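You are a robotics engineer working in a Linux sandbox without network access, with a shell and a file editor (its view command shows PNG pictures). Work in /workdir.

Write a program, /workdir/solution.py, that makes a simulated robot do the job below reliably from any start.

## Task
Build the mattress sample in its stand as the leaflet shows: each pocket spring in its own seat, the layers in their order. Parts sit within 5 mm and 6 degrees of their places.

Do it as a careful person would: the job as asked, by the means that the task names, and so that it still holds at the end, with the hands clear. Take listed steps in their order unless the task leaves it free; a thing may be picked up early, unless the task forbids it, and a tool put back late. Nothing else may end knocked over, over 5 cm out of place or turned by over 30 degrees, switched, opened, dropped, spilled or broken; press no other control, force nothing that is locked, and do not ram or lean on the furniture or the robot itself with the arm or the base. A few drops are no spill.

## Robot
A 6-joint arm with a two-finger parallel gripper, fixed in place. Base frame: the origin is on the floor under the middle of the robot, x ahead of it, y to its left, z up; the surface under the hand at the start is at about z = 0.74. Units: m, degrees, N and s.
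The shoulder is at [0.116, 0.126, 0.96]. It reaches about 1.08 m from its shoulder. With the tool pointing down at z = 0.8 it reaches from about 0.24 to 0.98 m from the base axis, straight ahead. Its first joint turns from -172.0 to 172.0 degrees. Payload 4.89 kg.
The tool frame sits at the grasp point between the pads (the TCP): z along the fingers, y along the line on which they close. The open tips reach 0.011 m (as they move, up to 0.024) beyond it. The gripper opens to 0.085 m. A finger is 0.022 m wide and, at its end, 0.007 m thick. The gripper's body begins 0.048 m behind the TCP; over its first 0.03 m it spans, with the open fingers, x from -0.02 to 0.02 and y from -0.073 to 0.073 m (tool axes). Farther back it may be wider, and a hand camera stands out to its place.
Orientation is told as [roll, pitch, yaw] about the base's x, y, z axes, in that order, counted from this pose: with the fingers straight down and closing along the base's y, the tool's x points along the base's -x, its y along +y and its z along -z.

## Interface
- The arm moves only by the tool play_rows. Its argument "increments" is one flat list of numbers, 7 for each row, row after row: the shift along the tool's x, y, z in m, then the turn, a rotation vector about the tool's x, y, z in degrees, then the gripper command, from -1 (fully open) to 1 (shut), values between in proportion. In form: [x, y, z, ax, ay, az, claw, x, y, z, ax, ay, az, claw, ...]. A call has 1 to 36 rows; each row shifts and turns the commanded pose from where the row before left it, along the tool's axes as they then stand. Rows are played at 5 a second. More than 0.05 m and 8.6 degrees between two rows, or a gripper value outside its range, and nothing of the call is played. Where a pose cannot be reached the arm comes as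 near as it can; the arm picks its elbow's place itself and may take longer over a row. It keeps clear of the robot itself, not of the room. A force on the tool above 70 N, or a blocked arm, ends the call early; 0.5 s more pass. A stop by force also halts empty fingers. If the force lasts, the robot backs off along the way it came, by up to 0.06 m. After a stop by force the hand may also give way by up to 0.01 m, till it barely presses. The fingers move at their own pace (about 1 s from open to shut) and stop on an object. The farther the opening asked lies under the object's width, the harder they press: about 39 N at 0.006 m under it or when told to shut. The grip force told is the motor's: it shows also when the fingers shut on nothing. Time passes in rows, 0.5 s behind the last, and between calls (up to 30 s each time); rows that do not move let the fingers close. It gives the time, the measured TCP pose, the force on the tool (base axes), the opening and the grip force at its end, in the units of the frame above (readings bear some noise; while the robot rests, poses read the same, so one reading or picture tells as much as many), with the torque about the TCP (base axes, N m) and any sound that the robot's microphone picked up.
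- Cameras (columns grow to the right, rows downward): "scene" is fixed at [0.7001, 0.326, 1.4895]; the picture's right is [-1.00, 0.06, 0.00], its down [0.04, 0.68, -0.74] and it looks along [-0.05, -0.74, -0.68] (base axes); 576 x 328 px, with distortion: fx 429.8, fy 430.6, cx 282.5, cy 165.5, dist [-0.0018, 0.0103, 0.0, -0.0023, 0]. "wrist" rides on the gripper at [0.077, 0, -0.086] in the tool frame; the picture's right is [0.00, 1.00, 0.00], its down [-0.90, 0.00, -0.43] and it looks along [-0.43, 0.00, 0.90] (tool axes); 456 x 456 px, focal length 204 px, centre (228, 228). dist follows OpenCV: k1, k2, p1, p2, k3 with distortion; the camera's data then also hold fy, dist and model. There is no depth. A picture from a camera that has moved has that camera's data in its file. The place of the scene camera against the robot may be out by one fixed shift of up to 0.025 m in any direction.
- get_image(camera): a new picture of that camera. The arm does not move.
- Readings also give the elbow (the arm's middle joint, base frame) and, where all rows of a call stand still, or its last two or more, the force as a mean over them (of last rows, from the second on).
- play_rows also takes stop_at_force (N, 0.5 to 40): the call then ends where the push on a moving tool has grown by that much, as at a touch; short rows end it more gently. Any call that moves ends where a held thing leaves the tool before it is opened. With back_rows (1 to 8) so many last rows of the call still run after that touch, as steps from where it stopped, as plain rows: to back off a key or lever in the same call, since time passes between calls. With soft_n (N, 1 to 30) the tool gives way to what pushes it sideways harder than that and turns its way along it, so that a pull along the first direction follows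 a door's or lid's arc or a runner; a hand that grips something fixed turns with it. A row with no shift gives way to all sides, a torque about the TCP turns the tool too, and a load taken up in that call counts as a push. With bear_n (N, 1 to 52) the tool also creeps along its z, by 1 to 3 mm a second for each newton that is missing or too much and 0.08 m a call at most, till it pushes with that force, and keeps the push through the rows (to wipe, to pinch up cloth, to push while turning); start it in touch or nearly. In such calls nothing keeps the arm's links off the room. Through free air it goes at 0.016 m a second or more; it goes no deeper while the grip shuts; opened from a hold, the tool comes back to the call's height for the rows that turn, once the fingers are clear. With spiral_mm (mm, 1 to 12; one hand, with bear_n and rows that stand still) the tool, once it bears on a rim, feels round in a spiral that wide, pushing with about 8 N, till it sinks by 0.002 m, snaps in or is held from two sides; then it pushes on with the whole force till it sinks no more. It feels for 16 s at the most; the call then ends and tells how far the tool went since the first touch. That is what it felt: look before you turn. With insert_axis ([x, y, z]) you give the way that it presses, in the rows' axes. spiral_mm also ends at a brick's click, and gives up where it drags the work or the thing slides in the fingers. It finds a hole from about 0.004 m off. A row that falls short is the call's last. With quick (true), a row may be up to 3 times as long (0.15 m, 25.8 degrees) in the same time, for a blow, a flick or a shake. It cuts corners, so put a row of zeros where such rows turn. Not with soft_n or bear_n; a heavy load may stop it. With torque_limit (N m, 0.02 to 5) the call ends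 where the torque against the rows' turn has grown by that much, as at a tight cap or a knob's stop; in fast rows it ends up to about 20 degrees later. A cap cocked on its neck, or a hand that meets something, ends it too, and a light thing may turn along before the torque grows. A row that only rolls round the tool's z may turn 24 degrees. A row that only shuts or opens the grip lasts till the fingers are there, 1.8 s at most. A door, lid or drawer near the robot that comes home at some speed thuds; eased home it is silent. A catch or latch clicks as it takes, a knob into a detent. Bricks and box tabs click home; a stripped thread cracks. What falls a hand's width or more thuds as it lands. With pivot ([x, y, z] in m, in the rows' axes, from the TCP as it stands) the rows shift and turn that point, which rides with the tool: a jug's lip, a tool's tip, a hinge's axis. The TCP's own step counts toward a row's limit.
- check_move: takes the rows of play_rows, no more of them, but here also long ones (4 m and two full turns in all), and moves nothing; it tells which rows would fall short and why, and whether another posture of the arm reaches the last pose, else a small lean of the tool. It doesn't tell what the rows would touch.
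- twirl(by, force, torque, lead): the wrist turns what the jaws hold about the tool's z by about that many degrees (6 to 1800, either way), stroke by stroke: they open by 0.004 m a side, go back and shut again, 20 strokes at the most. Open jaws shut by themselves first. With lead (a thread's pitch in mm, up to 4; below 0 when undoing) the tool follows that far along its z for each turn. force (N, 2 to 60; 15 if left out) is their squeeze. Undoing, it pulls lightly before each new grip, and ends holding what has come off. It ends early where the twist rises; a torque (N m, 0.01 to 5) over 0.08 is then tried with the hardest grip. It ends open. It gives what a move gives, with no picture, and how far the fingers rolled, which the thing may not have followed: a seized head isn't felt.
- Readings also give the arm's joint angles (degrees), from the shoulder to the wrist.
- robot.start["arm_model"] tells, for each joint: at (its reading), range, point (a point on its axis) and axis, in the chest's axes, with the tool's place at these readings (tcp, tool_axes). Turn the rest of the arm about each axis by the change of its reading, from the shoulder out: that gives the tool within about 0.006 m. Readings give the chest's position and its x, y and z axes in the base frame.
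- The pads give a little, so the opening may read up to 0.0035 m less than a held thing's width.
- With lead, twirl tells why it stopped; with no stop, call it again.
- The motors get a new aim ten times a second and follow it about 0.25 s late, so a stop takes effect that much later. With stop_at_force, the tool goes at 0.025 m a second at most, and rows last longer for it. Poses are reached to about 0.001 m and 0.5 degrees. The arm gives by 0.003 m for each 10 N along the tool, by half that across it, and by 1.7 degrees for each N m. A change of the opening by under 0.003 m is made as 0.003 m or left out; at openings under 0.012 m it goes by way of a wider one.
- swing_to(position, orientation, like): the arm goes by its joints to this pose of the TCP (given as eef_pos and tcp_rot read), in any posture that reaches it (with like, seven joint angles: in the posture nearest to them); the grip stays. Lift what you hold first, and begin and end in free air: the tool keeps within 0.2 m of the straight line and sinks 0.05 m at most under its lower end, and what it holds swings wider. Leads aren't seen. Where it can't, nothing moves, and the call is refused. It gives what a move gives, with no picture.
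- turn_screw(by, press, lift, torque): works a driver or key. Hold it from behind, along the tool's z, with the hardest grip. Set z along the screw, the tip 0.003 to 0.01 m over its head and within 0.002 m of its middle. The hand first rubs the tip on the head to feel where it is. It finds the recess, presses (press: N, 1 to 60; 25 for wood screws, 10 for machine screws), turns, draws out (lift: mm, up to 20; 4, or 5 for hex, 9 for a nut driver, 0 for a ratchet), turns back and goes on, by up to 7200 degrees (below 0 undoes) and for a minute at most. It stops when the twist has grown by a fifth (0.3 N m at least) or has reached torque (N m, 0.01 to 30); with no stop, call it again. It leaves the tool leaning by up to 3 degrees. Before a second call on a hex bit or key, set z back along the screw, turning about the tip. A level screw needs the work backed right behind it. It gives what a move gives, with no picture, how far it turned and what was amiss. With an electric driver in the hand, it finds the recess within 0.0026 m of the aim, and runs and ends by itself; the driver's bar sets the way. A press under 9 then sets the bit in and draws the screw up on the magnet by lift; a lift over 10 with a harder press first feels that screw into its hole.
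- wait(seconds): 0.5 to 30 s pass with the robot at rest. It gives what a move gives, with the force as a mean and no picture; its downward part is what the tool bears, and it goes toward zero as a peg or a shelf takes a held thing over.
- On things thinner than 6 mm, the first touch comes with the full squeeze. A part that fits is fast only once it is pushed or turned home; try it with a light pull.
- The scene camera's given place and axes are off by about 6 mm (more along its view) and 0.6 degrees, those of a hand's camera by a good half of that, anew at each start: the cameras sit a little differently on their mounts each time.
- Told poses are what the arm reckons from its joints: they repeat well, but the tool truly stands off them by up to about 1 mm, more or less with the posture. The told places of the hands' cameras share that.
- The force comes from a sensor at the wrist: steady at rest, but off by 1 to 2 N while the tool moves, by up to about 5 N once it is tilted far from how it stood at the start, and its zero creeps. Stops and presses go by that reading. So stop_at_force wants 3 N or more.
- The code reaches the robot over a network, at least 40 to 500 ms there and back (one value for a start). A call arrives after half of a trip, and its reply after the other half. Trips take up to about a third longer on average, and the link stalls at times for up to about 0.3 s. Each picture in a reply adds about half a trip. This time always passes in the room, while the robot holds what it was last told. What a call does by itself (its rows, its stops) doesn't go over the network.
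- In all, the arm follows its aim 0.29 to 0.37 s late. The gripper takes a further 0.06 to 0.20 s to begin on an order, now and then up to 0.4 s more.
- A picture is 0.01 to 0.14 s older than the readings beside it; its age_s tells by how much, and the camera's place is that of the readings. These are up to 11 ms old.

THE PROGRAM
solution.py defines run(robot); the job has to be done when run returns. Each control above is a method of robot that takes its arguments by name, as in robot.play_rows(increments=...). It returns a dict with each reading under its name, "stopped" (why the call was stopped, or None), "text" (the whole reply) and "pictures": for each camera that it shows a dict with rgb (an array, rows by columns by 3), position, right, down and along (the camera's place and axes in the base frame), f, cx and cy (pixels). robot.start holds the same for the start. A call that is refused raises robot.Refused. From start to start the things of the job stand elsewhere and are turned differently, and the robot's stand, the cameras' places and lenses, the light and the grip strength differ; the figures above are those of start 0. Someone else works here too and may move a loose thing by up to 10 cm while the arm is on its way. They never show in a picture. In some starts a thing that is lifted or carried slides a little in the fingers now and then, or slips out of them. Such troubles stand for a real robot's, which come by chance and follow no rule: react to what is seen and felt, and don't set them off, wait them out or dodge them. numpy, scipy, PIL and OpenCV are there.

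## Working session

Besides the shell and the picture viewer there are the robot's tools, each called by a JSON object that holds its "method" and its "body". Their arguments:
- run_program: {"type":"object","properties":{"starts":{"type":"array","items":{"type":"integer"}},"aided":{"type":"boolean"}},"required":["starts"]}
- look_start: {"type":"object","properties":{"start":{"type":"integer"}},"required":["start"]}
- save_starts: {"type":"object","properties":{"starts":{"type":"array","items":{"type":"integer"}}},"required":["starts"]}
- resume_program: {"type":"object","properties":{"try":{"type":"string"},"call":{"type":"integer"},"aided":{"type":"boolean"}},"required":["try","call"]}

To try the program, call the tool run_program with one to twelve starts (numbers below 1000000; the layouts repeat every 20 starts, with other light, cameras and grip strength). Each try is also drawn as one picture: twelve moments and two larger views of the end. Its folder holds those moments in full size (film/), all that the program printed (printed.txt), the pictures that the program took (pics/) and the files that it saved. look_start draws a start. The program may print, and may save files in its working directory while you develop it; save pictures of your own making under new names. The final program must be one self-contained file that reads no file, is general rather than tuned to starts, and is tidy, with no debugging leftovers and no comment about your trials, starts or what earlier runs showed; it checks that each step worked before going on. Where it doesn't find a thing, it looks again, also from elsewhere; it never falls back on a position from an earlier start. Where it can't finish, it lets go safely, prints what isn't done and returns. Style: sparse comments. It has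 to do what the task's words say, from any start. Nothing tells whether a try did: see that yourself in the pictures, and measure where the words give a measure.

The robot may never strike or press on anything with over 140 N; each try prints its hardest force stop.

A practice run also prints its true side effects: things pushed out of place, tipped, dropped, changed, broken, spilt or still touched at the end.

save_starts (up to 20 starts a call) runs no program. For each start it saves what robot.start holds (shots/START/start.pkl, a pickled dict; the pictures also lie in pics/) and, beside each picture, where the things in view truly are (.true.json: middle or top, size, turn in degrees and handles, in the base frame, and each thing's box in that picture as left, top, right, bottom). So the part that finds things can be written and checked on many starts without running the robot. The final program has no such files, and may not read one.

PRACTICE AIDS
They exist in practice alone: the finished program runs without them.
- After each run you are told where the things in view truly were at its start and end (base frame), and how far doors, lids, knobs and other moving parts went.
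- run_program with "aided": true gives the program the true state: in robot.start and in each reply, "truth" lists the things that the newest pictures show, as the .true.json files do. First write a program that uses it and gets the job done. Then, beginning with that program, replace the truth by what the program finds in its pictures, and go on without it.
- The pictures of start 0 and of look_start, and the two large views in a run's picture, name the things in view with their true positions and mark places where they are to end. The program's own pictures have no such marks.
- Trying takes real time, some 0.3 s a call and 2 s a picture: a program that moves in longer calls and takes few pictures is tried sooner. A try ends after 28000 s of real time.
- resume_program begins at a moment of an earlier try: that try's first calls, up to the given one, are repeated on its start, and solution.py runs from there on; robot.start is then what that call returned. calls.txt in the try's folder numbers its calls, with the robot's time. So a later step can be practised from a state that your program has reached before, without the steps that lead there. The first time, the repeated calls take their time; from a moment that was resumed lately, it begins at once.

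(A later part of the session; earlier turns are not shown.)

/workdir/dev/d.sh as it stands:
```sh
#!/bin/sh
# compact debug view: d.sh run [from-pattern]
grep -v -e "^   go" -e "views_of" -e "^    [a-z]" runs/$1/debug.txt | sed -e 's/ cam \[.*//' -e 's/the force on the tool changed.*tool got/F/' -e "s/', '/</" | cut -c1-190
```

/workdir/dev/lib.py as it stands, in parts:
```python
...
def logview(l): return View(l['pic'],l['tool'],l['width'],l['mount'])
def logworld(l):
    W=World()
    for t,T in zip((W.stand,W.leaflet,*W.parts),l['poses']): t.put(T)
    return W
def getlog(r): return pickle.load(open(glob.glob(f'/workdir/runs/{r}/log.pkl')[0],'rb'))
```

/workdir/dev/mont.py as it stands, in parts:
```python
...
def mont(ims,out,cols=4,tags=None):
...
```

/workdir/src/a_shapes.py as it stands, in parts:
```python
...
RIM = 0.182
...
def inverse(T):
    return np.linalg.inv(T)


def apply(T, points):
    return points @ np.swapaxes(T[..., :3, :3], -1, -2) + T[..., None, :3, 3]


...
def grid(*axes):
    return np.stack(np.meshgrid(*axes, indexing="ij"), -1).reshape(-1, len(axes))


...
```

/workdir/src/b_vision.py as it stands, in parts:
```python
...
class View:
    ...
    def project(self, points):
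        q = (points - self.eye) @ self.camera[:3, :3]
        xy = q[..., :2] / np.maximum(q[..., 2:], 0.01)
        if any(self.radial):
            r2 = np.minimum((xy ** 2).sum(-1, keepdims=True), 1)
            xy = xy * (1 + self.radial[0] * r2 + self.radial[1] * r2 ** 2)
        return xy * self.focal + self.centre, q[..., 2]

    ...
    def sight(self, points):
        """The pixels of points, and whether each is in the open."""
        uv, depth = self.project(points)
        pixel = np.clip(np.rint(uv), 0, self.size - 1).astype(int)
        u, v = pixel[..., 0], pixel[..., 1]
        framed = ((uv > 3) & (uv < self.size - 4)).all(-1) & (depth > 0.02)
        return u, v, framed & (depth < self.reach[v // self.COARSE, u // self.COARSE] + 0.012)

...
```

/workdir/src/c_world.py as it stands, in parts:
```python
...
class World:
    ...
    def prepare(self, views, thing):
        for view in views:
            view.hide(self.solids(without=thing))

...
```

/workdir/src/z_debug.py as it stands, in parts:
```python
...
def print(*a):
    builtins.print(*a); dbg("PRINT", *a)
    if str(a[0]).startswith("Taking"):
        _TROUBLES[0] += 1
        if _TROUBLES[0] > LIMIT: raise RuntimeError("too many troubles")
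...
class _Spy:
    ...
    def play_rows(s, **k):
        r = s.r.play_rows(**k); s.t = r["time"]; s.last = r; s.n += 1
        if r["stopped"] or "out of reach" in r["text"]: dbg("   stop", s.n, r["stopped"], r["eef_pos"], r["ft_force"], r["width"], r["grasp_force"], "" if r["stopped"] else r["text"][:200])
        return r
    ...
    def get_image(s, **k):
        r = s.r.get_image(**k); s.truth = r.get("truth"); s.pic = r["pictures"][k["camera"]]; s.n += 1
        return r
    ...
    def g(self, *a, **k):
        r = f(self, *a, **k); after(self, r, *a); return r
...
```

{"method": "run_program", "body": {"starts": [2,3,4,5,9,10,14,0], "aided": true}}

```text
start 2: the program ran to its end; ended at 373 s after 207 calls; force stops 0; side effects: none; picture: runs/010_start2/film.png
truly, at the start (base frame, m): base foam middle [0.778, -0.239, 0.752], turned -49.0 degrees; pocket spring middle [0.638, -0.5, 0.79], turned 91.0 degrees; pocket spring middle [0.72, -0.459, 0.79], turned -167.0 degrees; pocket spring middle [0.569, -0.659, 0.79], turned -118.0 degrees; pocket spring middle [0.672, -0.603, 0.79], turned -73.0 degrees; felt pad middle [0.235, -0.653, 0.748], turned -59.0 degrees; latex layer middle [0.74, -0.35, 0.752], turned -41.0 degrees; quilted top middle [0.349, -0.603, 0.753], turned -47.0 degrees; sample stand middle [0.509, -0.438, 0.831], turned -135.0 degrees
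truly, at the end (base frame, m): base foam middle [0.51, -0.437, 0.774], turned -135.0 degrees; pocket spring middle [0.567, -0.379, 0.83], turned 91.0 degrees; pocket spring middle [0.529, -0.419, 0.83], turned -168.0 degrees; pocket spring middle [0.493, -0.456, 0.83], turned -119.0 degrees; pocket spring middle [0.452, -0.496, 0.83], turned -73.0 degrees; felt pad middle [0.509, -0.439, 0.888], turned 45.0 degrees; latex layer middle [0.51, -0.439, 0.908], turned -135.0 degrees; quilted top middle [0.51, -0.44, 0.933], turned 45.0 degrees; sample stand middle [0.509, -0.438, 0.831], turned -135.0 degrees
The felt pad stopped 5 mm and 2 degrees off its place; lifting it again.
The sample is built.

start 3: the program ran to its end; ended at 421 s after 226 calls; force stops 0; side effects: none; picture: runs/010_start3/film.png
truly, at the start (base frame, m): base foam middle [0.77, -0.167, 0.752], turned 95.0 degrees; pocket spring middle [0.638, -0.398, 0.79], turned -40.0 degrees; pocket spring middle [0.741, -0.461, 0.79], turned -170.0 degrees; pocket spring middle [0.549, -0.635, 0.79], turned -129.0 degrees; pocket spring middle [0.556, -0.527, 0.79], turned 78.0 degrees; felt pad middle [0.211, -0.654, 0.748], turned 97.0 degrees; latex layer middle [0.625, -0.242, 0.752], turned -46.0 degrees; quilted top middle [0.361, -0.573, 0.753], turned -44.0 degrees; sample stand middle [0.474, -0.403, 0.831], turned -135.0 degrees
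truly, at the end (base frame, m): base foam middle [0.473, -0.404, 0.774], turned 45.0 degrees; pocket spring middle [0.532, -0.346, 0.83], turned -5.0 degrees; pocket spring middle [0.456, -0.422, 0.83], turned 175.0 degrees; pocket spring middle [0.494, -0.384, 0.83], turned -129.0 degrees; pocket spring middle [0.415, -0.461, 0.83], turned 78.0 degrees; felt pad middle [0.475, -0.403, 0.888], turned 45.0 degrees; latex layer middle [0.474, -0.405, 0.908], turned -135.0 degrees; quilted top middle [0.476, -0.403, 0.933], turned 45.0 degrees; sample stand middle [0.474, -0.403, 0.831], turned -135.0 degrees
Taking stock again: the white spring slipped out of the fingers.
The sample is built.

start 4: the program ran to its end; ended at 601 s after 272 calls; force stops 0; side effects: none; picture: runs/010_start4/film.png
truly, at the start (base frame, m): base foam middle [0.627, 0.483, 0.752], turned -151.0 degrees; pocket spring middle [0.715, 0.126, 0.79], turned -9.0 degrees; pocket spring middle [0.731, 0.219, 0.79], turned 7.0 degrees; pocket spring middle [0.772, 0.019, 0.79], turned -81.0 degrees; pocket spring middle [0.69, 0.043, 0.79], turned -35.0 degrees; felt pad middle [0.672, -0.23, 0.748], turned 163.0 degrees; latex layer middle [0.621, 0.31, 0.752], turned 0.0 degrees; quilted top middle [0.663, -0.104, 0.753], turned -1.0 degrees; sample stand middle [0.57, 0.1, 0.831], turned -90.0 degrees
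truly, at the end (base frame, m): base foam middle [0.571, 0.099, 0.774], turned 90.0 degrees; pocket spring middle [0.572, 0.181, 0.83], turned -10.0 degrees; pocket spring middle [0.57, 0.127, 0.83], turned 7.0 degrees; pocket spring middle [0.572, 0.073, 0.83], turned -111.0 degrees; pocket spring middle [0.572, 0.018, 0.83], turned -35.0 degrees; felt pad middle [0.571, 0.099, 0.888], turned 90.0 degrees; latex layer middle [0.571, 0.099, 0.908], turned -90.0 degrees; quilted top middle [0.57, 0.101, 0.933], turned 90.0 degrees; sample stand middle [0.57, 0.1, 0.831], turned -90.0 degrees
The base foam stopped 16 mm and 7 degrees off its place; lifting it again.
Taking stock again: the base foam is not in the fingers as it was taken.
Taking stock again: the felt pad is not where it was seen.
The sample is built.

start 5: the program ran to its end; ended at 523 s after 308 calls; force stops 0; side effects: none; picture: runs/010_start5/film.png
truly, at the start (base frame, m): base foam middle [0.458, -0.756, 0.752], turned -37.0 degrees; pocket spring middle [0.181, -0.686, 0.79], turned -108.0 degrees; pocket spring middle [-0.008, -0.796, 0.79], turned -121.0 degrees; pocket spring middle [-0.045, -0.698, 0.79], turned 18.0 degrees; pocket spring middle [0.178, -0.772, 0.79], turned -11.0 degrees; felt pad middle [-0.247, -0.618, 0.748], turned 91.0 degrees; latex layer middle [0.261, -0.659, 0.752], turned -89.0 degrees; quilted top middle [-0.161, -0.627, 0.753], turned -86.0 degrees
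truly, at the end (base frame, m): base foam middle [0.051, -0.57, 0.774], turned 0.0 degrees; pocket spring middle [0.133, -0.571, 0.83], turned -112.0 degrees; pocket spring middle [0.025, -0.57, 0.83], turned -153.0 degrees; pocket spring middle [0.079, -0.57, 0.83], turned 18.0 degrees; pocket spring middle [-0.032, -0.571, 0.83], turned -42.0 degrees; felt pad middle [0.051, -0.57, 0.888], turned 180.0 degrees; latex layer middle [0.05, -0.571, 0.908], turned -180.0 degrees; quilted top middle [0.05, -0.571, 0.933], turned 0.0 degrees; sample stand middle [0.05, -0.57, 0.831], turned -180.0 degrees
Taking stock again: the white spring is not where it was seen.
Taking stock again: the blue spring slipped out of the fingers.
The felt pad stopped 5 mm and 1 degrees off its place; lifting it again.
The felt pad stopped 5 mm and 1 degrees off its place; lifting it again.
The felt pad stopped 5 mm and 2 degrees off its place; lifting it again.
The sample is built.

start 9: the program ran to its end; ended at 757 s after 346 calls; force stops 0; side effects: none; picture: runs/010_start9/film.png
truly, at the start (base frame, m): base foam middle [0.4, -0.654, 0.752], turned -84.0 degrees; pocket spring middle [0.064, -0.811, 0.79], turned 102.0 degrees; pocket spring middle [0.196, -0.684, 0.79], turned -18.0 degrees; pocket spring middle [0.07, -0.695, 0.79], turned 15.0 degrees; pocket spring middle [-0.02, -0.744, 0.79], turned -18.0 degrees; felt pad middle [-0.23, -0.475, 0.748], turned 92.0 degrees; latex layer middle [0.306, -0.587, 0.752], turned -90.0 degrees; quilted top middle [-0.134, -0.594, 0.753], turned -89.0 degrees; sample stand middle [0.1, -0.57, 0.831], turned 180.0 degrees
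truly, at the end (base frame, m): base foam middle [0.108, -0.557, 0.774], turned 173.0 degrees; pocket spring middle [0.029, -0.548, 0.83], turned 96.0 degrees; pocket spring middle [0.137, -0.56, 0.83], turned -25.0 degrees; pocket spring middle [0.082, -0.554, 0.83], turned 14.0 degrees; pocket spring middle [0.189, -0.566, 0.83], turned 41.0 degrees; felt pad middle [0.109, -0.557, 0.888], turned 173.0 degrees; latex layer middle [0.306, -0.587, 0.752], turned -90.0 degrees; quilted top middle [-0.134, -0.594, 0.753], turned -89.0 degrees
Taking stock again: the blue spring is not where it was seen.
The felt pad stopped 17 mm and 5 degrees off its place; lifting it again.
The felt pad stopped 17 mm and 5 degrees off its place; lifting it again.
The felt pad stopped 15 mm and 4 degrees off its place; lifting it again.
Taking stock again: the stand is not where it was seen.
Taking stock again: the stand was not found.
Taking stock again: the stand was not found.
Taking stock again: the stand was not found.
Taking stock again: the stand was not found.
Taking stock again: the stand was not found.
tion.py", line 1382, in print
    if _TROUBLES[0] > LIMIT: raise RuntimeError("too many troubles")
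                             ^^^^^^^^^^^^^^^^^^^^^^^^^^^^^^^^^^^^^^^
RuntimeError: too many troubles

start 10: the program ran to its end; ended at 332 s after 198 calls; force stops 0; side effects: none; picture: runs/010_start10/film.png
truly, at the start (base frame, m): base foam middle [0.833, -0.051, 0.752], turned 124.0 degrees; pocket spring middle [0.578, -0.556, 0.79], turned -162.0 degrees; pocket spring middle [0.716, -0.335, 0.79], turned 82.0 degrees; pocket spring middle [0.614, -0.441, 0.79], turned -53.0 degrees; pocket spring middle [0.306, -0.689, 0.79], turned -171.0 degrees; felt pad middle [0.381, -0.588, 0.748], turned -41.0 degrees; latex layer middle [0.678, -0.183, 0.752], turned -45.0 degrees; quilted top middle [0.456, -0.546, 0.753], turned -45.0 degrees; sample stand middle [0.544, -0.332, 0.831], turned -135.0 degrees
truly, at the end (base frame, m): base foam middle [0.544, -0.332, 0.774], turned 45.0 degrees; pocket spring middle [0.601, -0.274, 0.83], turned -148.0 degrees; pocket spring middle [0.524, -0.351, 0.83], turned 67.0 degrees; pocket spring middle [0.563, -0.314, 0.83], turned -54.0 degrees; pocket spring middle [0.486, -0.39, 0.83], turned -155.0 degrees; felt pad middle [0.545, -0.333, 0.888], turned 45.0 degrees; latex layer middle [0.544, -0.333, 0.908], turned -135.0 degrees; quilted top middle [0.545, -0.331, 0.933], turned 45.0 degrees; sample stand middle [0.544, -0.332, 0.831], turned -135.0 degrees; leaflet middle [0.803, -0.606, 0.873], turned -138.0 degrees
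The sample is built.

start 14: the program ran to its end; ended at 477 s after 278 calls; force stops 0; side effects: none; picture: runs/010_start14/film.png
truly, at the start (base frame, m): base foam middle [0.439, -0.615, 0.752], turned -82.0 degrees; pocket spring middle [0.2, -0.712, 0.79], turned 165.0 degrees; pocket spring middle [0.099, -0.764, 0.79], turned 162.0 degrees; pocket spring middle [0.216, -0.796, 0.79], turned 16.0 degrees; pocket spring middle [0.013, -0.732, 0.79], turned 107.0 degrees; felt pad middle [-0.317, -0.692, 0.748], turned -175.0 degrees; latex layer middle [0.31, -0.631, 0.752], turned -91.0 degrees; quilted top middle [-0.118, -0.542, 0.753], turned -87.0 degrees; sample stand middle [0.1, -0.57, 0.831], turned 180.0 degrees
truly, at the end (base frame, m): base foam middle [0.101, -0.569, 0.774], turned 180.0 degrees; pocket spring middle [0.182, -0.569, 0.83], turned -165.0 degrees; pocket spring middle [0.073, -0.568, 0.83], turned 168.0 degrees; pocket spring middle [0.129, -0.57, 0.83], turned 15.0 degrees; pocket spring middle [0.02, -0.569, 0.83], turned 106.0 degrees; felt pad middle [0.101, -0.571, 0.888], turned -180.0 degrees; latex layer middle [0.099, -0.57, 0.908], turned -180.0 degrees; quilted top middle [0.1, -0.571, 0.933], turned 0.0 degrees; sample stand middle [0.1, -0.57, 0.831], turned -180.0 degrees; leaflet middle [0.069, -0.957, 0.873], turned 177.0 degrees
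Taking stock again: the blue spring is not where it was seen.
The felt pad stopped 38 mm and 1 degrees off its place; lifting it again.
The felt pad stopped 38 mm and 1 degrees off its place; lifting it again.
The felt pad stopped 19 mm and 11 degrees off its place; lifting it again.
The sample is built.

start 0: the program ran to its end; ended at 479 s after 247 calls; force stops 0; side effects: none; picture: runs/010_start0/film.png
truly, at the start (base frame, m): base foam middle [0.899, -0.203, 0.752], turned 139.0 degrees; pocket spring middle [0.695, -0.525, 0.79], turned -47.0 degrees; pocket spring middle [0.739, -0.42, 0.79], turned 4.0 degrees; pocket spring middle [0.66, -0.606, 0.79], turned 107.0 degrees; pocket spring middle [0.57, -0.556, 0.79], turned 158.0 degrees; felt pad middle [0.306, -0.693, 0.748], turned 74.0 degrees; latex layer middle [0.786, -0.238, 0.752], turned -42.0 degrees; quilted top middle [0.432, -0.573, 0.753], turned -44.0 degrees; sample stand middle [0.58, -0.367, 0.831], turned -135.0 degrees
truly, at the end (base frame, m): base foam middle [0.58, -0.368, 0.774], turned 45.0 degrees; pocket spring middle [0.637, -0.31, 0.83], turned -47.0 degrees; pocket spring middle [0.599, -0.348, 0.83], turned 4.0 degrees; pocket spring middle [0.561, -0.387, 0.83], turned 107.0 degrees; pocket spring middle [0.524, -0.425, 0.83], turned -179.0 degrees; felt pad middle [0.581, -0.367, 0.888], turned 45.0 degrees; latex layer middle [0.579, -0.368, 0.908], turned -135.0 degrees; quilted top middle [0.58, -0.368, 0.933], turned 45.0 degrees; sample stand middle [0.58, -0.367, 0.831], turned -135.0 degrees; leaflet middle [0.834, -0.644, 0.873], turned -134.0 degrees
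Taking stock again: the white spring is not where it was seen.
Taking stock again: the quilted top slipped out of the fingers.
The sample is built.
```

```bash
cd /workdir; dev/d.sh 010_start9 | grep -v -e "   find" | awk '/MOVE felt/{p=1} p' | head -60; echo ======; dev/d.sh 010_start14 | grep -v -e "   find" | awk '/MOVE felt/{p=1} p' | head -45;  echo =====; dev/d.sh 010_start4 | sed -n '11,36p'
```

```text
MOVE felt pad (2, 0) tool in part [-60.0, 0.0, 17.7] lean 45
 pic 42 call 153 t 325.9 ['look<reach_next'] z 0.841 w 0.0727 f 0.0
   track felt pad True [329.4, -94.1, 8.1] yaw -87.4 tilt 0.1 0.97 err [-0.5, 1.4, 0.0] tilt 0
   feel [-0.6, 0.0, -0.8] [0.11, 0.2, 0.09] [0.5, -0.3, -0.4]
 pic 43 call 156 t 332.4 ['pick<transfer'] z 0.766 w 0.0727 f 0.0
   fingers 0.95
 pic 44 call 161 t 347.0 ['look<insert'] z 0.971 w 0.038 f 11.7
   fingers 0.98
   held [25.3, 0.0, 63.3] [0.1, -48.0, 0.2] at [1.6, -90.7, 204.5] yaw -180.0 tilt 2.9 err [-2.5, 0.3, -2.8] tilt 4
   track blue spring True [-28.1, -0.2, 90.4] yaw 156.5 tilt 0.1 0.98 err [-0.0, -0.3, 0.0] tilt 0
   track blue spring True [26.4, 0.4, 90.3] yaw -163.9 tilt 0.1 0.96 err [-0.5, 0.3, -0.0] tilt 0
   track white spring True [80.4, 0.7, 90.3] yaw 111.4 tilt 0.1 0.95 err [0.6, 0.5, -0.0] tilt 0
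   stays True 0.63 exp 0.17
   feel [-0.1, 0.7, 0.4] [0.2, -0.09, -0.08] [0.5, -1.6, 0.1]
 pic 45 call 166 t 354.5 ['look<insert'] z 0.961 w 0.038 f 11.6
   fingers 0.90
   held [32.2, 1.0, 58.2] [-0.2, -52.0, 0.7] at [1.1, -1.5, 206.4] yaw -179.2 tilt 4.1 err [-0.9, -0.5, 6.0] tilt 1
   stop 168 stopped in row 12: F [0.166, -0.5727, 0.9056] [0.4, -1.1, -1.0] 0.038 12.0 
   feel [6.6, 0.1, -5.6] [-0.2, 0.14, 0.21] [0.4, -1.1, -1.0]
 pic 46 call 169 t 359.8 ['insert<transfer'] z 0.906 w 0.038 f 12.0
   fingers 0.80
   held [39.1, 2.2, 52.2] [-0.3, -57.3, 1.0] at [-0.9, -1.6, 164.9] yaw 180.0 tilt 5.2 err [-1.9, -1.7, 16.5] tilt 0
PRINT The felt pad stopped 17 mm and 5 degrees off its place; lifting it again.
 pic 47 call 171 t 362.6 ['look<insert'] z 0.947 w 0.038 f 11.7
   fingers 0.89
   held [32.2, 1.1, 58.0] [-0.3, -55.6, 1.0] at [-0.7, -0.6, 197.7] yaw 179.9 tilt 3.4 err [-1.7, -0.7, 8.3] tilt 0
   feel [-0.3, 0.6, -0.3] [-0.01, -0.14, 0.11] [0.3, -1.5, -0.5]
 pic 48 call 174 t 366.6 ['look<insert'] z 0.944 w 0.038 f 11.7
   fingers 0.89
   held [31.3, 0.7, 59.8] [-0.3, -55.1, 0.9] at [0.6, -0.4, 196.3] yaw 179.9 tilt 0.4 err [-1.4, -0.4, 5.9] tilt 4
   stop 176 stopped in row 11: F [0.1675, -0.5737, 0.9062] [0.5, -1.1, -0.6] 0.038 11.9 
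   feel [8.7, -1.0, -6.8] [-0.13, -0.12, -0.13] [0.5, -1.1, -0.6]
 pic 49 call 177 t 371.8 ['insert<transfer'] z 0.906 w 0.038 f 11.9
   fingers 0.79
   held [37.2, 2.4, 55.3] [-0.2, -59.5, 0.8] at [-1.0, -0.8, 165.3] yaw 179.8 tilt 4.5 err [-0.9, -1.9, 15.9] tilt 0
PRINT The felt pad stopped 17 mm and 5 degrees off its place; lifting it again.
 pic 50 call 179 t 374.6 ['look<insert'] z 0.949 w 0.038 f 12.5
   fingers 0.91
   held [29.0, 1.0, 61.5] [-0.3, -57.6, 0.8] at [-0.1, -0.1, 197.6] yaw 179.8 tilt 2.6 err [-1.1, -0.2, 6.2] tilt 0
   feel [0.4, 0.2, 0.4] [-0.21, -0.13, -0.0] [0.4, -1.4, -0.5]
 pic 51 call 182 t 378.5 ['look<insert'] z 0.947 w 0.038 f 12.1
   fingers 0.91
   held [28.5, 0.8, 62.8] [-0.3, -57.4, 0.8] at [1.3, -0.2, 197.3] yaw 179.8 tilt 0.1 err [0.4, -0.3, 4.9] tilt 3
   stop 184 stopped in row 12: F [0.1689, -0.5728, 0.9048] [0.5, -1.8, -0.6] 0.038 12.0 
   feel [6.7, -0.1, -5.1] [-0.19, 0.08, 0.03] [0.5, -1.8, -0.6]
 pic 52 call 185 t 383.8 ['insert<transfer'] z 0.905 w 0.038 f 12.0
   fingers 0.82
   held [34.7, 1.9, 58.3] [-0.3, -61.6, 0.8] at [-1.2, -1.2, 163.2] yaw 179.8 tilt 4.1 err [-1.1, -2.3, 13.8] tilt 0
PRINT The felt pad stopped 15 mm and 4 degrees off its place; lifting it again.
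 pic 53 call 187 t 386.6 ['look<insert'] z 0.950 w 0.038 f 12.4
   fingers 0.79
   held [34.5, -1.3, 59.3] [0.1, -63.8, 0.2] at [-0.1, 2.0, 207.5] yaw 179.1 tilt 6.3 err [-0.1, 2.0, 13.1] tilt 0
   stop 188 stopped in row 12: F [0.1689, -0.5731, 0.9043] [0.6, -1.4, 0.7] 0.038 12.1 
   feel [117.6, -0.1, -75.1] [-0.0, -0.1, 0.0] [0.6, -1.4, 0.7]
 pic 54 call 191 t 394.7 ['look<transfer'] z 0.980 w 0.0724 f 0.2
   track felt pad False [-0.3, 2.1, 161.8] yaw 179.1 tilt 6.4 0.14 err [8.7, 16.1, 13.4] tilt 0
   stand False [99.8, -570.8] 179.94 0.23 exp 0.77
PRINT Taking stock again: the stand is not where it was seen.
 pic 60 call 209 t 432.7 ['find_stand<survey'] z 1.060 w 0.0724 f 0.1
 pic 61 call 213 t 441.2 ['find_stand<survey'] z 1.048 w 0.0724 f 0.0
======
MOVE felt pad (2, 0) tool in part [-0.0, -0.0, 19.0] lean 15
 pic 42 call 153 t 276.0 ['look<reach_next'] z 0.841 w 0.072 f 0.0
   track felt pad True [417.8, 122.3, 8.1] yaw -175.4 tilt 0.1 0.99 err [0.8, 1.0, -0.0] tilt 0
   feel [-0.4, 0.1, -0.7] [-0.17, 0.0, -0.25] [-0.7, -1.0, 0.0]
 pic 43 call 156 t 281.2 ['pick<transfer'] z 0.768 w 0.072 f 0.1
   fingers 0.98
 pic 44 call 161 t 293.5 ['look<insert'] z 0.974 w 0.036 f 16.2
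   fingers 0.89
   held [3.3, -0.4, 19.7] [-0.2, 16.2, -0.4] at [-1.9, 89.4, 214.8] yaw -180.0 tilt 1.3 err [-1.2, 0.4, 1.3] tilt 0
   track blue spring True [26.2, -1.2, 90.4] yaw 138.3 tilt 0.1 0.99 err [-1.0, 1.7, 0.0] tilt 0
   track white spring True [79.3, -0.6, 90.4] yaw 173.6 tilt 0.1 0.96 err [-0.9, 1.3, 0.0] tilt 0
   stays True 0.16 exp 0.05
   feel [0.3, -0.5, 0.3] [0.27, -0.04, 0.02] [-0.3, -1.4, -0.8]
 pic 45 call 166 t 298.9 ['look<insert'] z 0.958 w 0.036 f 16.8
   fingers 0.93
   held [2.4, -0.5, 20.5] [-0.1, 15.7, -0.2] at [-0.9, 0.6, 197.5] yaw -180.0 tilt 0.6 err [-2.1, 0.6, 1.1] tilt 1
   stop 168 stopped in row 5: F [0.097, -0.5708, 0.9454] [-0.2, -1.5, -0.8] 0.036 16.7 
   feel [-10.4, -0.2, -37.0] [-0.11, -0.35, 0.08] [-0.2, -1.5, -0.8]
 pic 46 call 169 t 301.8 ['insert<transfer'] z 0.945 w 0.036 f 16.7
   fingers 0.87
   held [0.8, -0.4, 20.2] [-0.2, 15.5, -0.2] at [-1.6, 0.1, 186.1] yaw -180.0 tilt 0.6 err [-2.8, 0.1, 1.7] tilt 1
PRINT The felt pad stopped 38 mm and 1 degrees off its place; lifting it again.
 pic 47 call 171 t 303.5 ['look<insert'] z 0.971 w 0.036 f 16.8
   fingers 0.97
   held [1.9, -1.1, 22.6] [-0.1, 15.3, -0.1] at [-0.7, -0.1, 209.5] yaw -179.8 tilt 0.6 err [-3.0, 0.9, -0.9] tilt 1
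   feel [0.4, 0.7, 0.0] [0.01, -0.22, -0.18] [-0.4, -1.5, 0.0]
 pic 48 call 174 t 306.4 ['look<insert'] z 0.960 w 0.036 f 16.6
   fingers 0.95
   held [1.7, -1.2, 22.1] [-0.1, 15.3, -0.1] at [0.2, -0.6, 198.8] yaw -179.8 tilt 0.2 err [-3.0, 0.5, -0.6] tilt 0
   stop 176 stopped in row 6: F [0.0971, -0.5704, 0.9444] [-0.1, -0.9, -0.6] 0.036 16.8 
   feel [-10.5, -0.5, -34.5] [-0.1, 0.18, 0.12] [-0.1, -0.9, -0.6]
 pic 49 call 177 t 309.4 ['insert<transfer'] z 0.944 w 0.036 f 16.8
   fingers 0.81
   held [0.2, -0.4, 19.2] [-0.0, 15.9, 0.2] at [-1.6, -0.3, 186.2] yaw -179.8 tilt 0.7 err [-3.9, -0.3, 2.8] tilt 2
PRINT The felt pad stopped 38 mm and 1 degrees off its place; lifting it again.
 pic 50 call 179 t 311.1 ['look<insert'] z 0.971 w 0.036 f 15.9
   fingers 0.89
   held [-0.9, -1.0, 22.6] [-0.1, 16.5, -0.1] at [-2.7, -0.0, 210.1] yaw 179.9 tilt 1.4 err [-6.0, 1.0, -0.3] tilt 2
   feel [-0.3, 0.6, -0.1] [0.17, -0.0, 0.01] [-0.3, -1.5, -0.3]
 pic 51 call 182 t 314.0 ['look<insert'] z 0.960 w 0.036 f 16.9
   fingers 0.95
   held [-1.3, -1.0, 23.2] [-0.1, 17.0, -0.1] at [-0.7, -0.6, 198.1] yaw 179.9 tilt 0.6 err [-6.0, 1.4, -1.3] tilt 1
   stop 184 stopped in row 10: F [0.0916, -0.5707, 0.9277] [-0.7, -1.3, -0.3] 0.036 16.4 
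   feel [-5.0, -0.6, -18.6] [-0.05, 0.44, 0.24] [-0.7, -1.3, -0.3]
 pic 52 call 185 t 317.8 ['insert<transfer'] z 0.928 w 0.036 f 16.4
=====
SURVEY mount [-3.0, -3.2, -2.0] stand [570.7, 99.2] leaflet [13.6, 292.0, -0.3] yaw 1.3 tilt 0.0 
MOVE base foam (0, 0) tool in part [-0.0, 0.0, 12.9] lean 0
 pic 6 call 23 t 56.4 ['look<reach_next'] z 0.841 w 0.0725 f 0.0
   track base foam True [-382.9, 56.9, 11.9] yaw 118.7 tilt 0.0 0.86 err [1.0, 0.7, -0.1] tilt 0
   feel [-0.4, -0.6, -0.1] [-0.2, -0.0, -0.15] [-0.6, 0.3, 0.5]
 pic 7 call 26 t 62.7 ['pick<transfer'] z 0.765 w 0.0725 f 0.2
   fingers 0.87
 pic 8 call 32 t 80.5 ['look<insert'] z 0.970 w 0.034 f 7.2
   fingers 0.97
   held [-0.6, 0.2, 15.5] [-0.1, 0.3, -0.0] at [1.3, 88.4, 214.6] yaw 0.2 tilt 0.5 err [1.0, 0.2, -0.2] tilt 0
   track blue spring True [81.5, 201.9, 49.8] yaw -39.4 tilt 0.1 0.97 err [1.3, 0.6, 0.0] tilt 0
   stays True 0.75 exp 0.31
   feel [0.6, 0.1, -0.1] [-0.16, 0.1, -0.18] [-0.5, 0.4, 0.2]
 pic 9 call 37 t 87.8 ['look<insert'] z 0.958 w 0.034 f 7.3
   fingers 0.97
   held [-0.8, 0.1, 15.1] [-0.0, 0.4, 0.0] at [-0.4, -0.0, 202.2] yaw 0.2 tilt 0.3 err [1.3, -0.2, -0.5] tilt 0
   track white spring True [-26.2, 145.1, 49.9] yaw 42.5 tilt 0.1 0.95 err [0.6, 0.8, 0.1] tilt 0
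   track white spring True [57.6, 119.9, 49.8] yaw -15.4 tilt 0.1 0.95 err [1.5, 0.6, 0.0] tilt 0
   stop 39 stopped in row 33: F [0.571, 0.1012, 0.8046] [-0.4, -0.1, 0.3] 0.034 7.6 
   feel [1.0, 0.4, -16.2] [0.02, -0.39, -0.13] [-0.4, -0.1, 0.3]
 pic 10 call 40 t 97.5 ['insert<transfer'] z 0.805 w 0.034 f 7.6
   fingers 0.91
   held [-1.5, 0.2, 14.7] [-0.0, 7.8, -0.0] at [-0.3, 0.5, 49.7] yaw 0.1 tilt 7.1 err [1.5, 0.2, -0.1] tilt 7
PRINT The base foam stopped 16 mm and 7 degrees off its place; lifting it again.
 pic 11 call 42 t 102.8 ['look<insert'] z 0.970 w 0.034 f 7.3
   fingers 0.33
```

```bash
cd /workdir && cat > dev/t_rim.py <<'EOF'
from dev.lib import *
# rectified top view of the rim plane from the closest pictures
ims=[];tags=[]
for r in ('010_start10','010_start2','010_start4'):
    L=getlog(r);c=[]
    for i,l in enumerate(L):
        if i<6: continue
        W=logworld(l);S=W.stand.pose;v=logview(l);W.prepare([v],W.stand)
        for s in(-1,1):
            P=apply(S,grid((s*.122,s*.132),(-.033,0,.033),(RIM,)))
            if v.sight(P)[2].all(): c.append((np.linalg.norm(P.mean(0)-v.eye),i,s))
    for d,i,s in sorted(c)[:2]:
        l=L[i];S=l['poses'][0];v=logview(l);v.rgb=np.asarray(l['pic']['rgb'],np.float32)
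        xs=np.arange(.112,.140,.0001);ys=np.arange(-.04,.04,.0001)
        G=grid(s*xs,ys,(RIM,));uv=v.project(apply(S,G))[0].reshape(len(xs),len(ys),2).astype('f4')
        im=cv2.remap(v.rgb,uv,None,cv2.INTER_CUBIC)[:,:,::-1].clip(0,255).astype('u1').copy()
        prof=im[:,250:550].mean((1,2));g=np.gradient(cv2.GaussianBlur(prof[:,None],(0,0),2)[:,0])
        print(r,i,round(d,3),((inverse(S)@v.camera)[:3,3]*1000).round(),'rise',xs[g.argmax()].round(4),'fall',xs[g.argmin()].round(4))
        for x in(.119,.130,.131,.133): k=int(round((x-.112)/.0001)); im[k,::8]=(0,0,255)
        for y in(-.033,-.03,.03,.033): k=int(round((y+.04)/.0001)); im[::8,k]=(0,0,255)
        ims.append(im);tags.append(f'{r} {i}')
mont(ims,'pics/w.png',2,tags)
EOF
python3 -m dev.t_rim
```

```text
010_start10 16 0.037 [-157.    0.  204.] rise 0.1319 fall 0.1331
010_start10 15 0.048 [-157.    0.  220.] rise 0.1326 fall 0.1332
010_start2 16 0.043 [-161.   -2.  208.] rise 0.1331 fall 0.1337
010_start2 15 0.055 [-162.   -1.  225.] rise 0.1331 fall 0.1338
010_start4 47 0.043 [162.   1. 207.] rise 0.132 fall 0.1326
010_start4 46 0.053 [163.   1. 221.] rise 0.1321 fall 0.1328
```

View /workdir/pics/w.png

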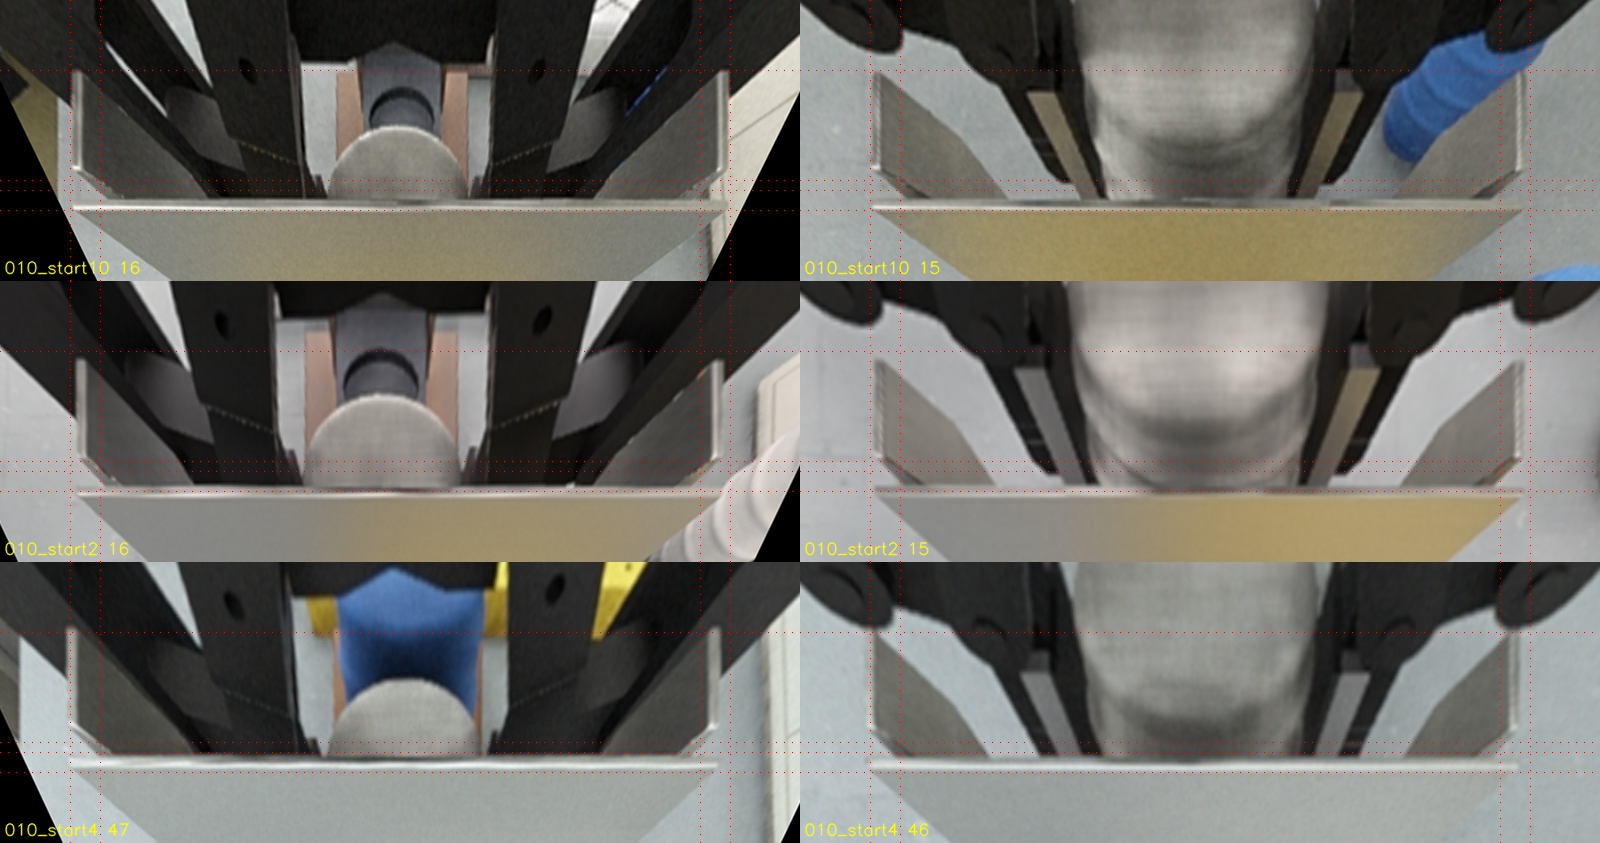

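```bash
cd /workdir && grep -n "insert', 'transfer" runs/010_start10/debug.txt | cut -c1-80; head -3 runs/010_start10/calls.txt; sed -n '36,42p' runs/010_start10/calls.txt | cut -c1-150; cat > solution.py <<'EOF'
import numpy as np
def run(robot):
    g = 1 - 2 * 0.032 / 0.085
    def mv(d, n, **k):
        r = robot.play_rows(increments=(list(d) + [0, 0, 0, g]) * n, **k)
        return r
    def show(tag, r):
        t = robot.get_image(camera="wrist")["truth"]
        f = [x for x in t if x["name"] == "base foam"][0]; s = [x for x in t if "stand" in x["name"]]
        c = np.array(r["eef_pos"][:2]) - [0.544, -0.332]
        print(tag, np.round([-707 * (c[0] + c[1]), 707 * (c[0] - c[1])], 1), bool(r["stopped"]), r["ft_force"], f["centre"], f["tilt"], f["yaw"], s and s[0]["centre"])
    r = mv((0, 0, -0.01), 3); show("up", r)
    for ax in (0, 1):
        for s in (1, -1):
            p0 = np.array(r["eef_pos"])
            d = np.zeros(3); d[ax] = s * 0.0005
            for k in range(5):
                q = mv(d, 3, stop_at_force=3); show(f"{ax} {s}", q)
                if q["stopped"] or np.hypot(*q["ft_force"][:2]) > 2: break
            back = np.linalg.norm(np.array(q["eef_pos"]) - p0)
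            r = mv(-d / 0.0005 * back, 1)
EOF
```

```text
47: pic 10 call 40 t 81.3 ['insert', 'transfer'] z 0.792 w 0.0344 f 7.4 cam [0.6
79: pic 16 call 62 t 115.9 ['insert', 'transfer'] z 0.859 w 0.0496 f 39.0 cam [0
111: pic 22 call 84 t 148.7 ['insert', 'transfer'] z 0.860 w 0.0504 f 38.5 cam [
144: pic 28 call 106 t 181.5 ['insert', 'transfer'] z 0.860 w 0.0504 f 39.1 cam 
177: pic 34 call 128 t 218.8 ['insert', 'transfer'] z 0.861 w 0.05 f 39.4 cam [0
207: pic 40 call 150 t 255.8 ['insert', 'transfer'] z 0.908 w 0.036 f 16.4 cam [
232: pic 46 call 172 t 291.9 ['insert', 'transfer'] z 0.922 w 0.0344 f 9.3 cam [
258: pic 52 call 194 t 326.6 ['insert', 'transfer'] z 0.945 w 0.056 f 39.0 cam [
1 1.5 s play_rows
2 1.6 s get_image
3 2.2 s check_move
36 72.2 s play_rows
37 72.3 s get_image
38 73.5 s play_rows
39 81.3 s play_rows
40 81.4 s get_image
41 83.2 s play_rows
42 84.8 s play_rows
```

{"method": "resume_program", "body": {"try": "010_start10", "call": 40, "aided": true}}

```text
start 10: the program ran to its end; ended at 106 s after 34 calls; force stops 0; side effects: ms base is still touched; picture: runs/011_start10/film.png
truly, at the start (base frame, m): base foam middle [0.833, -0.051, 0.752], turned 124.0 degrees; pocket spring middle [0.578, -0.556, 0.79], turned -162.0 degrees; pocket spring middle [0.716, -0.335, 0.79], turned 82.0 degrees; pocket spring middle [0.614, -0.441, 0.79], turned -53.0 degrees; pocket spring middle [0.306, -0.689, 0.79], turned -171.0 degrees; felt pad middle [0.381, -0.588, 0.748], turned -41.0 degrees; latex layer middle [0.678, -0.183, 0.752], turned -45.0 degrees; quilted top middle [0.456, -0.546, 0.753], turned -45.0 degrees; sample stand middle [0.544, -0.332, 0.831], turned -135.0 degrees
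truly, at the end (base frame, m): base foam middle [0.544, -0.332, 0.804], turned 45.0 degrees; pocket spring middle [0.578, -0.556, 0.79], turned -162.0 degrees; pocket spring middle [0.716, -0.335, 0.79], turned 82.0 degrees; pocket spring middle [0.614, -0.441, 0.79], turned -53.0 degrees; felt pad middle [0.381, -0.588, 0.748], turned -41.0 degrees; latex layer middle [0.678, -0.183, 0.752], turned -45.0 degrees; quilted top middle [0.456, -0.546, 0.753], turned -45.0 degrees; sample stand middle [0.544, -0.332, 0.831], turned -135.0 degrees; leaflet middle [0.803, -0.606, 0.873], turned -138.0 degrees
up [0.4 0.3] False [0.2, 0.0, -0.4] [0.544, -0.332, 0.804] 0 45.0 [0.544, -0.332, 0.831]
0 1 [-0.9  0.6] False [-0.1, -0.2, -0.6] [0.545, -0.331, 0.804] 0 45.0 [0.544, -0.332, 0.831]
0 1 [-1.   0.4] True [0.2, -0.5, -0.6] [0.545, -0.331, 0.804] 0 45.0 [0.544, -0.332, 0.831]
0 -1 [1.3 0.3] False [0.2, -0.4, -0.3] [0.543, -0.333, 0.804] 0 45.0 [0.544, -0.332, 0.831]
0 -1 [1.3 0.5] True [0.9, 0.2, -0.5] [0.544, -0.333, 0.804] 0 45.0 [0.544, -0.332, 0.831]
1 1 [-0.1  1.1] False [0.0, -0.3, -0.1] [0.545, -0.332, 0.804] 0 45.0 [0.544, -0.332, 0.831]
1 1 [-0.2  3.5] False [0.0, -0.2, -0.3] [0.547, -0.334, 0.804] 0 45.0 [0.544, -0.332, 0.831]
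1 1 [0.1 4.6] False [-0.1, 0.2, 0.0] [0.547, -0.335, 0.804] 0 45.0 [0.544, -0.332, 0.831]
1 1 [-0.3  5.5] False [0.0, 0.1, -0.3] [0.548, -0.336, 0.803] 0 45.0 [0.544, -0.332, 0.831]
1 1 [-0.4  8. ] False [-0.5, -0.1, -0.5] [0.55, -0.337, 0.803] 0 45.0 [0.544, -0.332, 0.831]
1 -1 [-0.3 -1.4] False [0.2, -0.5, -0.2] [0.543, -0.331, 0.804] 0 45.0 [0.544, -0.332, 0.831]
1 -1 [ 0.3 -2.4] False [0.5, -0.2, 0.0] [0.542, -0.33, 0.804] 0 45.0 [0.544, -0.332, 0.831]
1 -1 [ 0.1 -4.5] False [0.4, -0.3, -0.1] [0.541, -0.329, 0.804] 0 45.0 [0.544, -0.332, 0.831]
1 -1 [-0.4 -6.1] False [0.4, -0.2, 0.1] [0.54, -0.327, 0.804] 0 45.0 [0.544, -0.332, 0.831]
1 -1 [-0.2 -8.1] False [0.3, -0.3, 0.1] [0.538, -0.326, 0.804] 0 45.0 [0.544, -0.332, 0.831]
```

```bash
cd /workdir && cat > solution.py <<'EOF'
import numpy as np
def run(robot):
    g = 1 - 2 * 0.032 / 0.085
    def mv(d, n, **k):
        return robot.play_rows(increments=(list(d) + [0, 0, 0, g]) * n + [0, 0, 0, 0, 0, 0, g] * 3, **k)
    def show(tag, r):
        c = np.array(r["eef_pos"][:2]) - [0.544, -0.332]
        print(tag, np.round([-707 * (c[0] + c[1])], 1), r["ft_force"], r["ft_torque"])
    r = mv((0, 0, -0.01), 3); show("up", r)
    for s in (1, -1):
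        for k in range(12):
            q = mv((s * 0.0004, 0, 0), 1); show(f"{s} {k}", q)
            if np.hypot(*q["ft_force"][:2]) > 3: break
        r = mv((-s * 0.0004 * (k + 1), 0, 0), 1)
EOF
```

```text
(no output)
```

{"method": "resume_program", "body": {"try": "010_start10", "call": 40}}

```text
start 10: the program ran to its end; ended at 104 s after 15 calls; force stops 0; side effects: ms base is still touched; picture: runs/012_start10/film.png
truly, at the start (base frame, m): base foam middle [0.833, -0.051, 0.752], turned 124.0 degrees; pocket spring middle [0.578, -0.556, 0.79], turned -162.0 degrees; pocket spring middle [0.716, -0.335, 0.79], turned 82.0 degrees; pocket spring middle [0.614, -0.441, 0.79], turned -53.0 degrees; pocket spring middle [0.306, -0.689, 0.79], turned -171.0 degrees; felt pad middle [0.381, -0.588, 0.748], turned -41.0 degrees; latex layer middle [0.678, -0.183, 0.752], turned -45.0 degrees; quilted top middle [0.456, -0.546, 0.753], turned -45.0 degrees; sample stand middle [0.544, -0.332, 0.831], turned -135.0 degrees
truly, at the end (base frame, m): base foam middle [0.545, -0.332, 0.803], turned 45.0 degrees; pocket spring middle [0.578, -0.556, 0.79], turned -162.0 degrees; pocket spring middle [0.716, -0.335, 0.79], turned 82.0 degrees; pocket spring middle [0.614, -0.441, 0.79], turned -53.0 degrees; felt pad middle [0.381, -0.588, 0.748], turned -41.0 degrees; latex layer middle [0.678, -0.183, 0.752], turned -45.0 degrees; quilted top middle [0.456, -0.546, 0.753], turned -45.0 degrees; sample stand middle [0.544, -0.332, 0.831], turned -135.0 degrees; leaflet middle [0.803, -0.606, 0.873], turned -138.0 degrees
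up [0.4] [0.1, 0.0, -0.4] [0.0, 0.04, -0.01]
1 0 [0.4] [0.0, 0.3, -0.2] [-0.04, 0.02, 0.0]
1 1 [-0.3] [0.1, 0.0, 0.1] [0.03, 0.04, -0.01]
1 2 [-0.8] [-0.1, 0.2, -0.3] [-0.03, 0.01, 0.02]
1 3 [-0.8] [-0.3, 0.2, -0.4] [-0.03, -0.02, 0.02]
1 4 [-1.1] [-1.7, -2.0, -0.4] [-0.03, -0.01, -0.04]
1 5 [-1.1] [-1.9, -1.7, -0.6] [-0.06, -0.02, -0.03]
1 6 [-1.] [-3.9, -2.6, -0.1] [-0.03, -0.01, 0.03]
-1 0 [0.1] [-0.4, 0.2, -0.1] [-0.03, -0.02, 0.01]
-1 1 [1.1] [0.1, 0.4, -0.2] [-0.06, 0.05, 0.01]
-1 2 [1.2] [-0.1, 0.2, 0.1] [-0.03, 0.03, 0.02]
-1 3 [1.1] [0.1, 0.5, 0.1] [-0.07, 0.05, 0.01]
-1 4 [1.3] [2.5, 2.1, 0.4] [-0.02, -0.02, 0.03]
```

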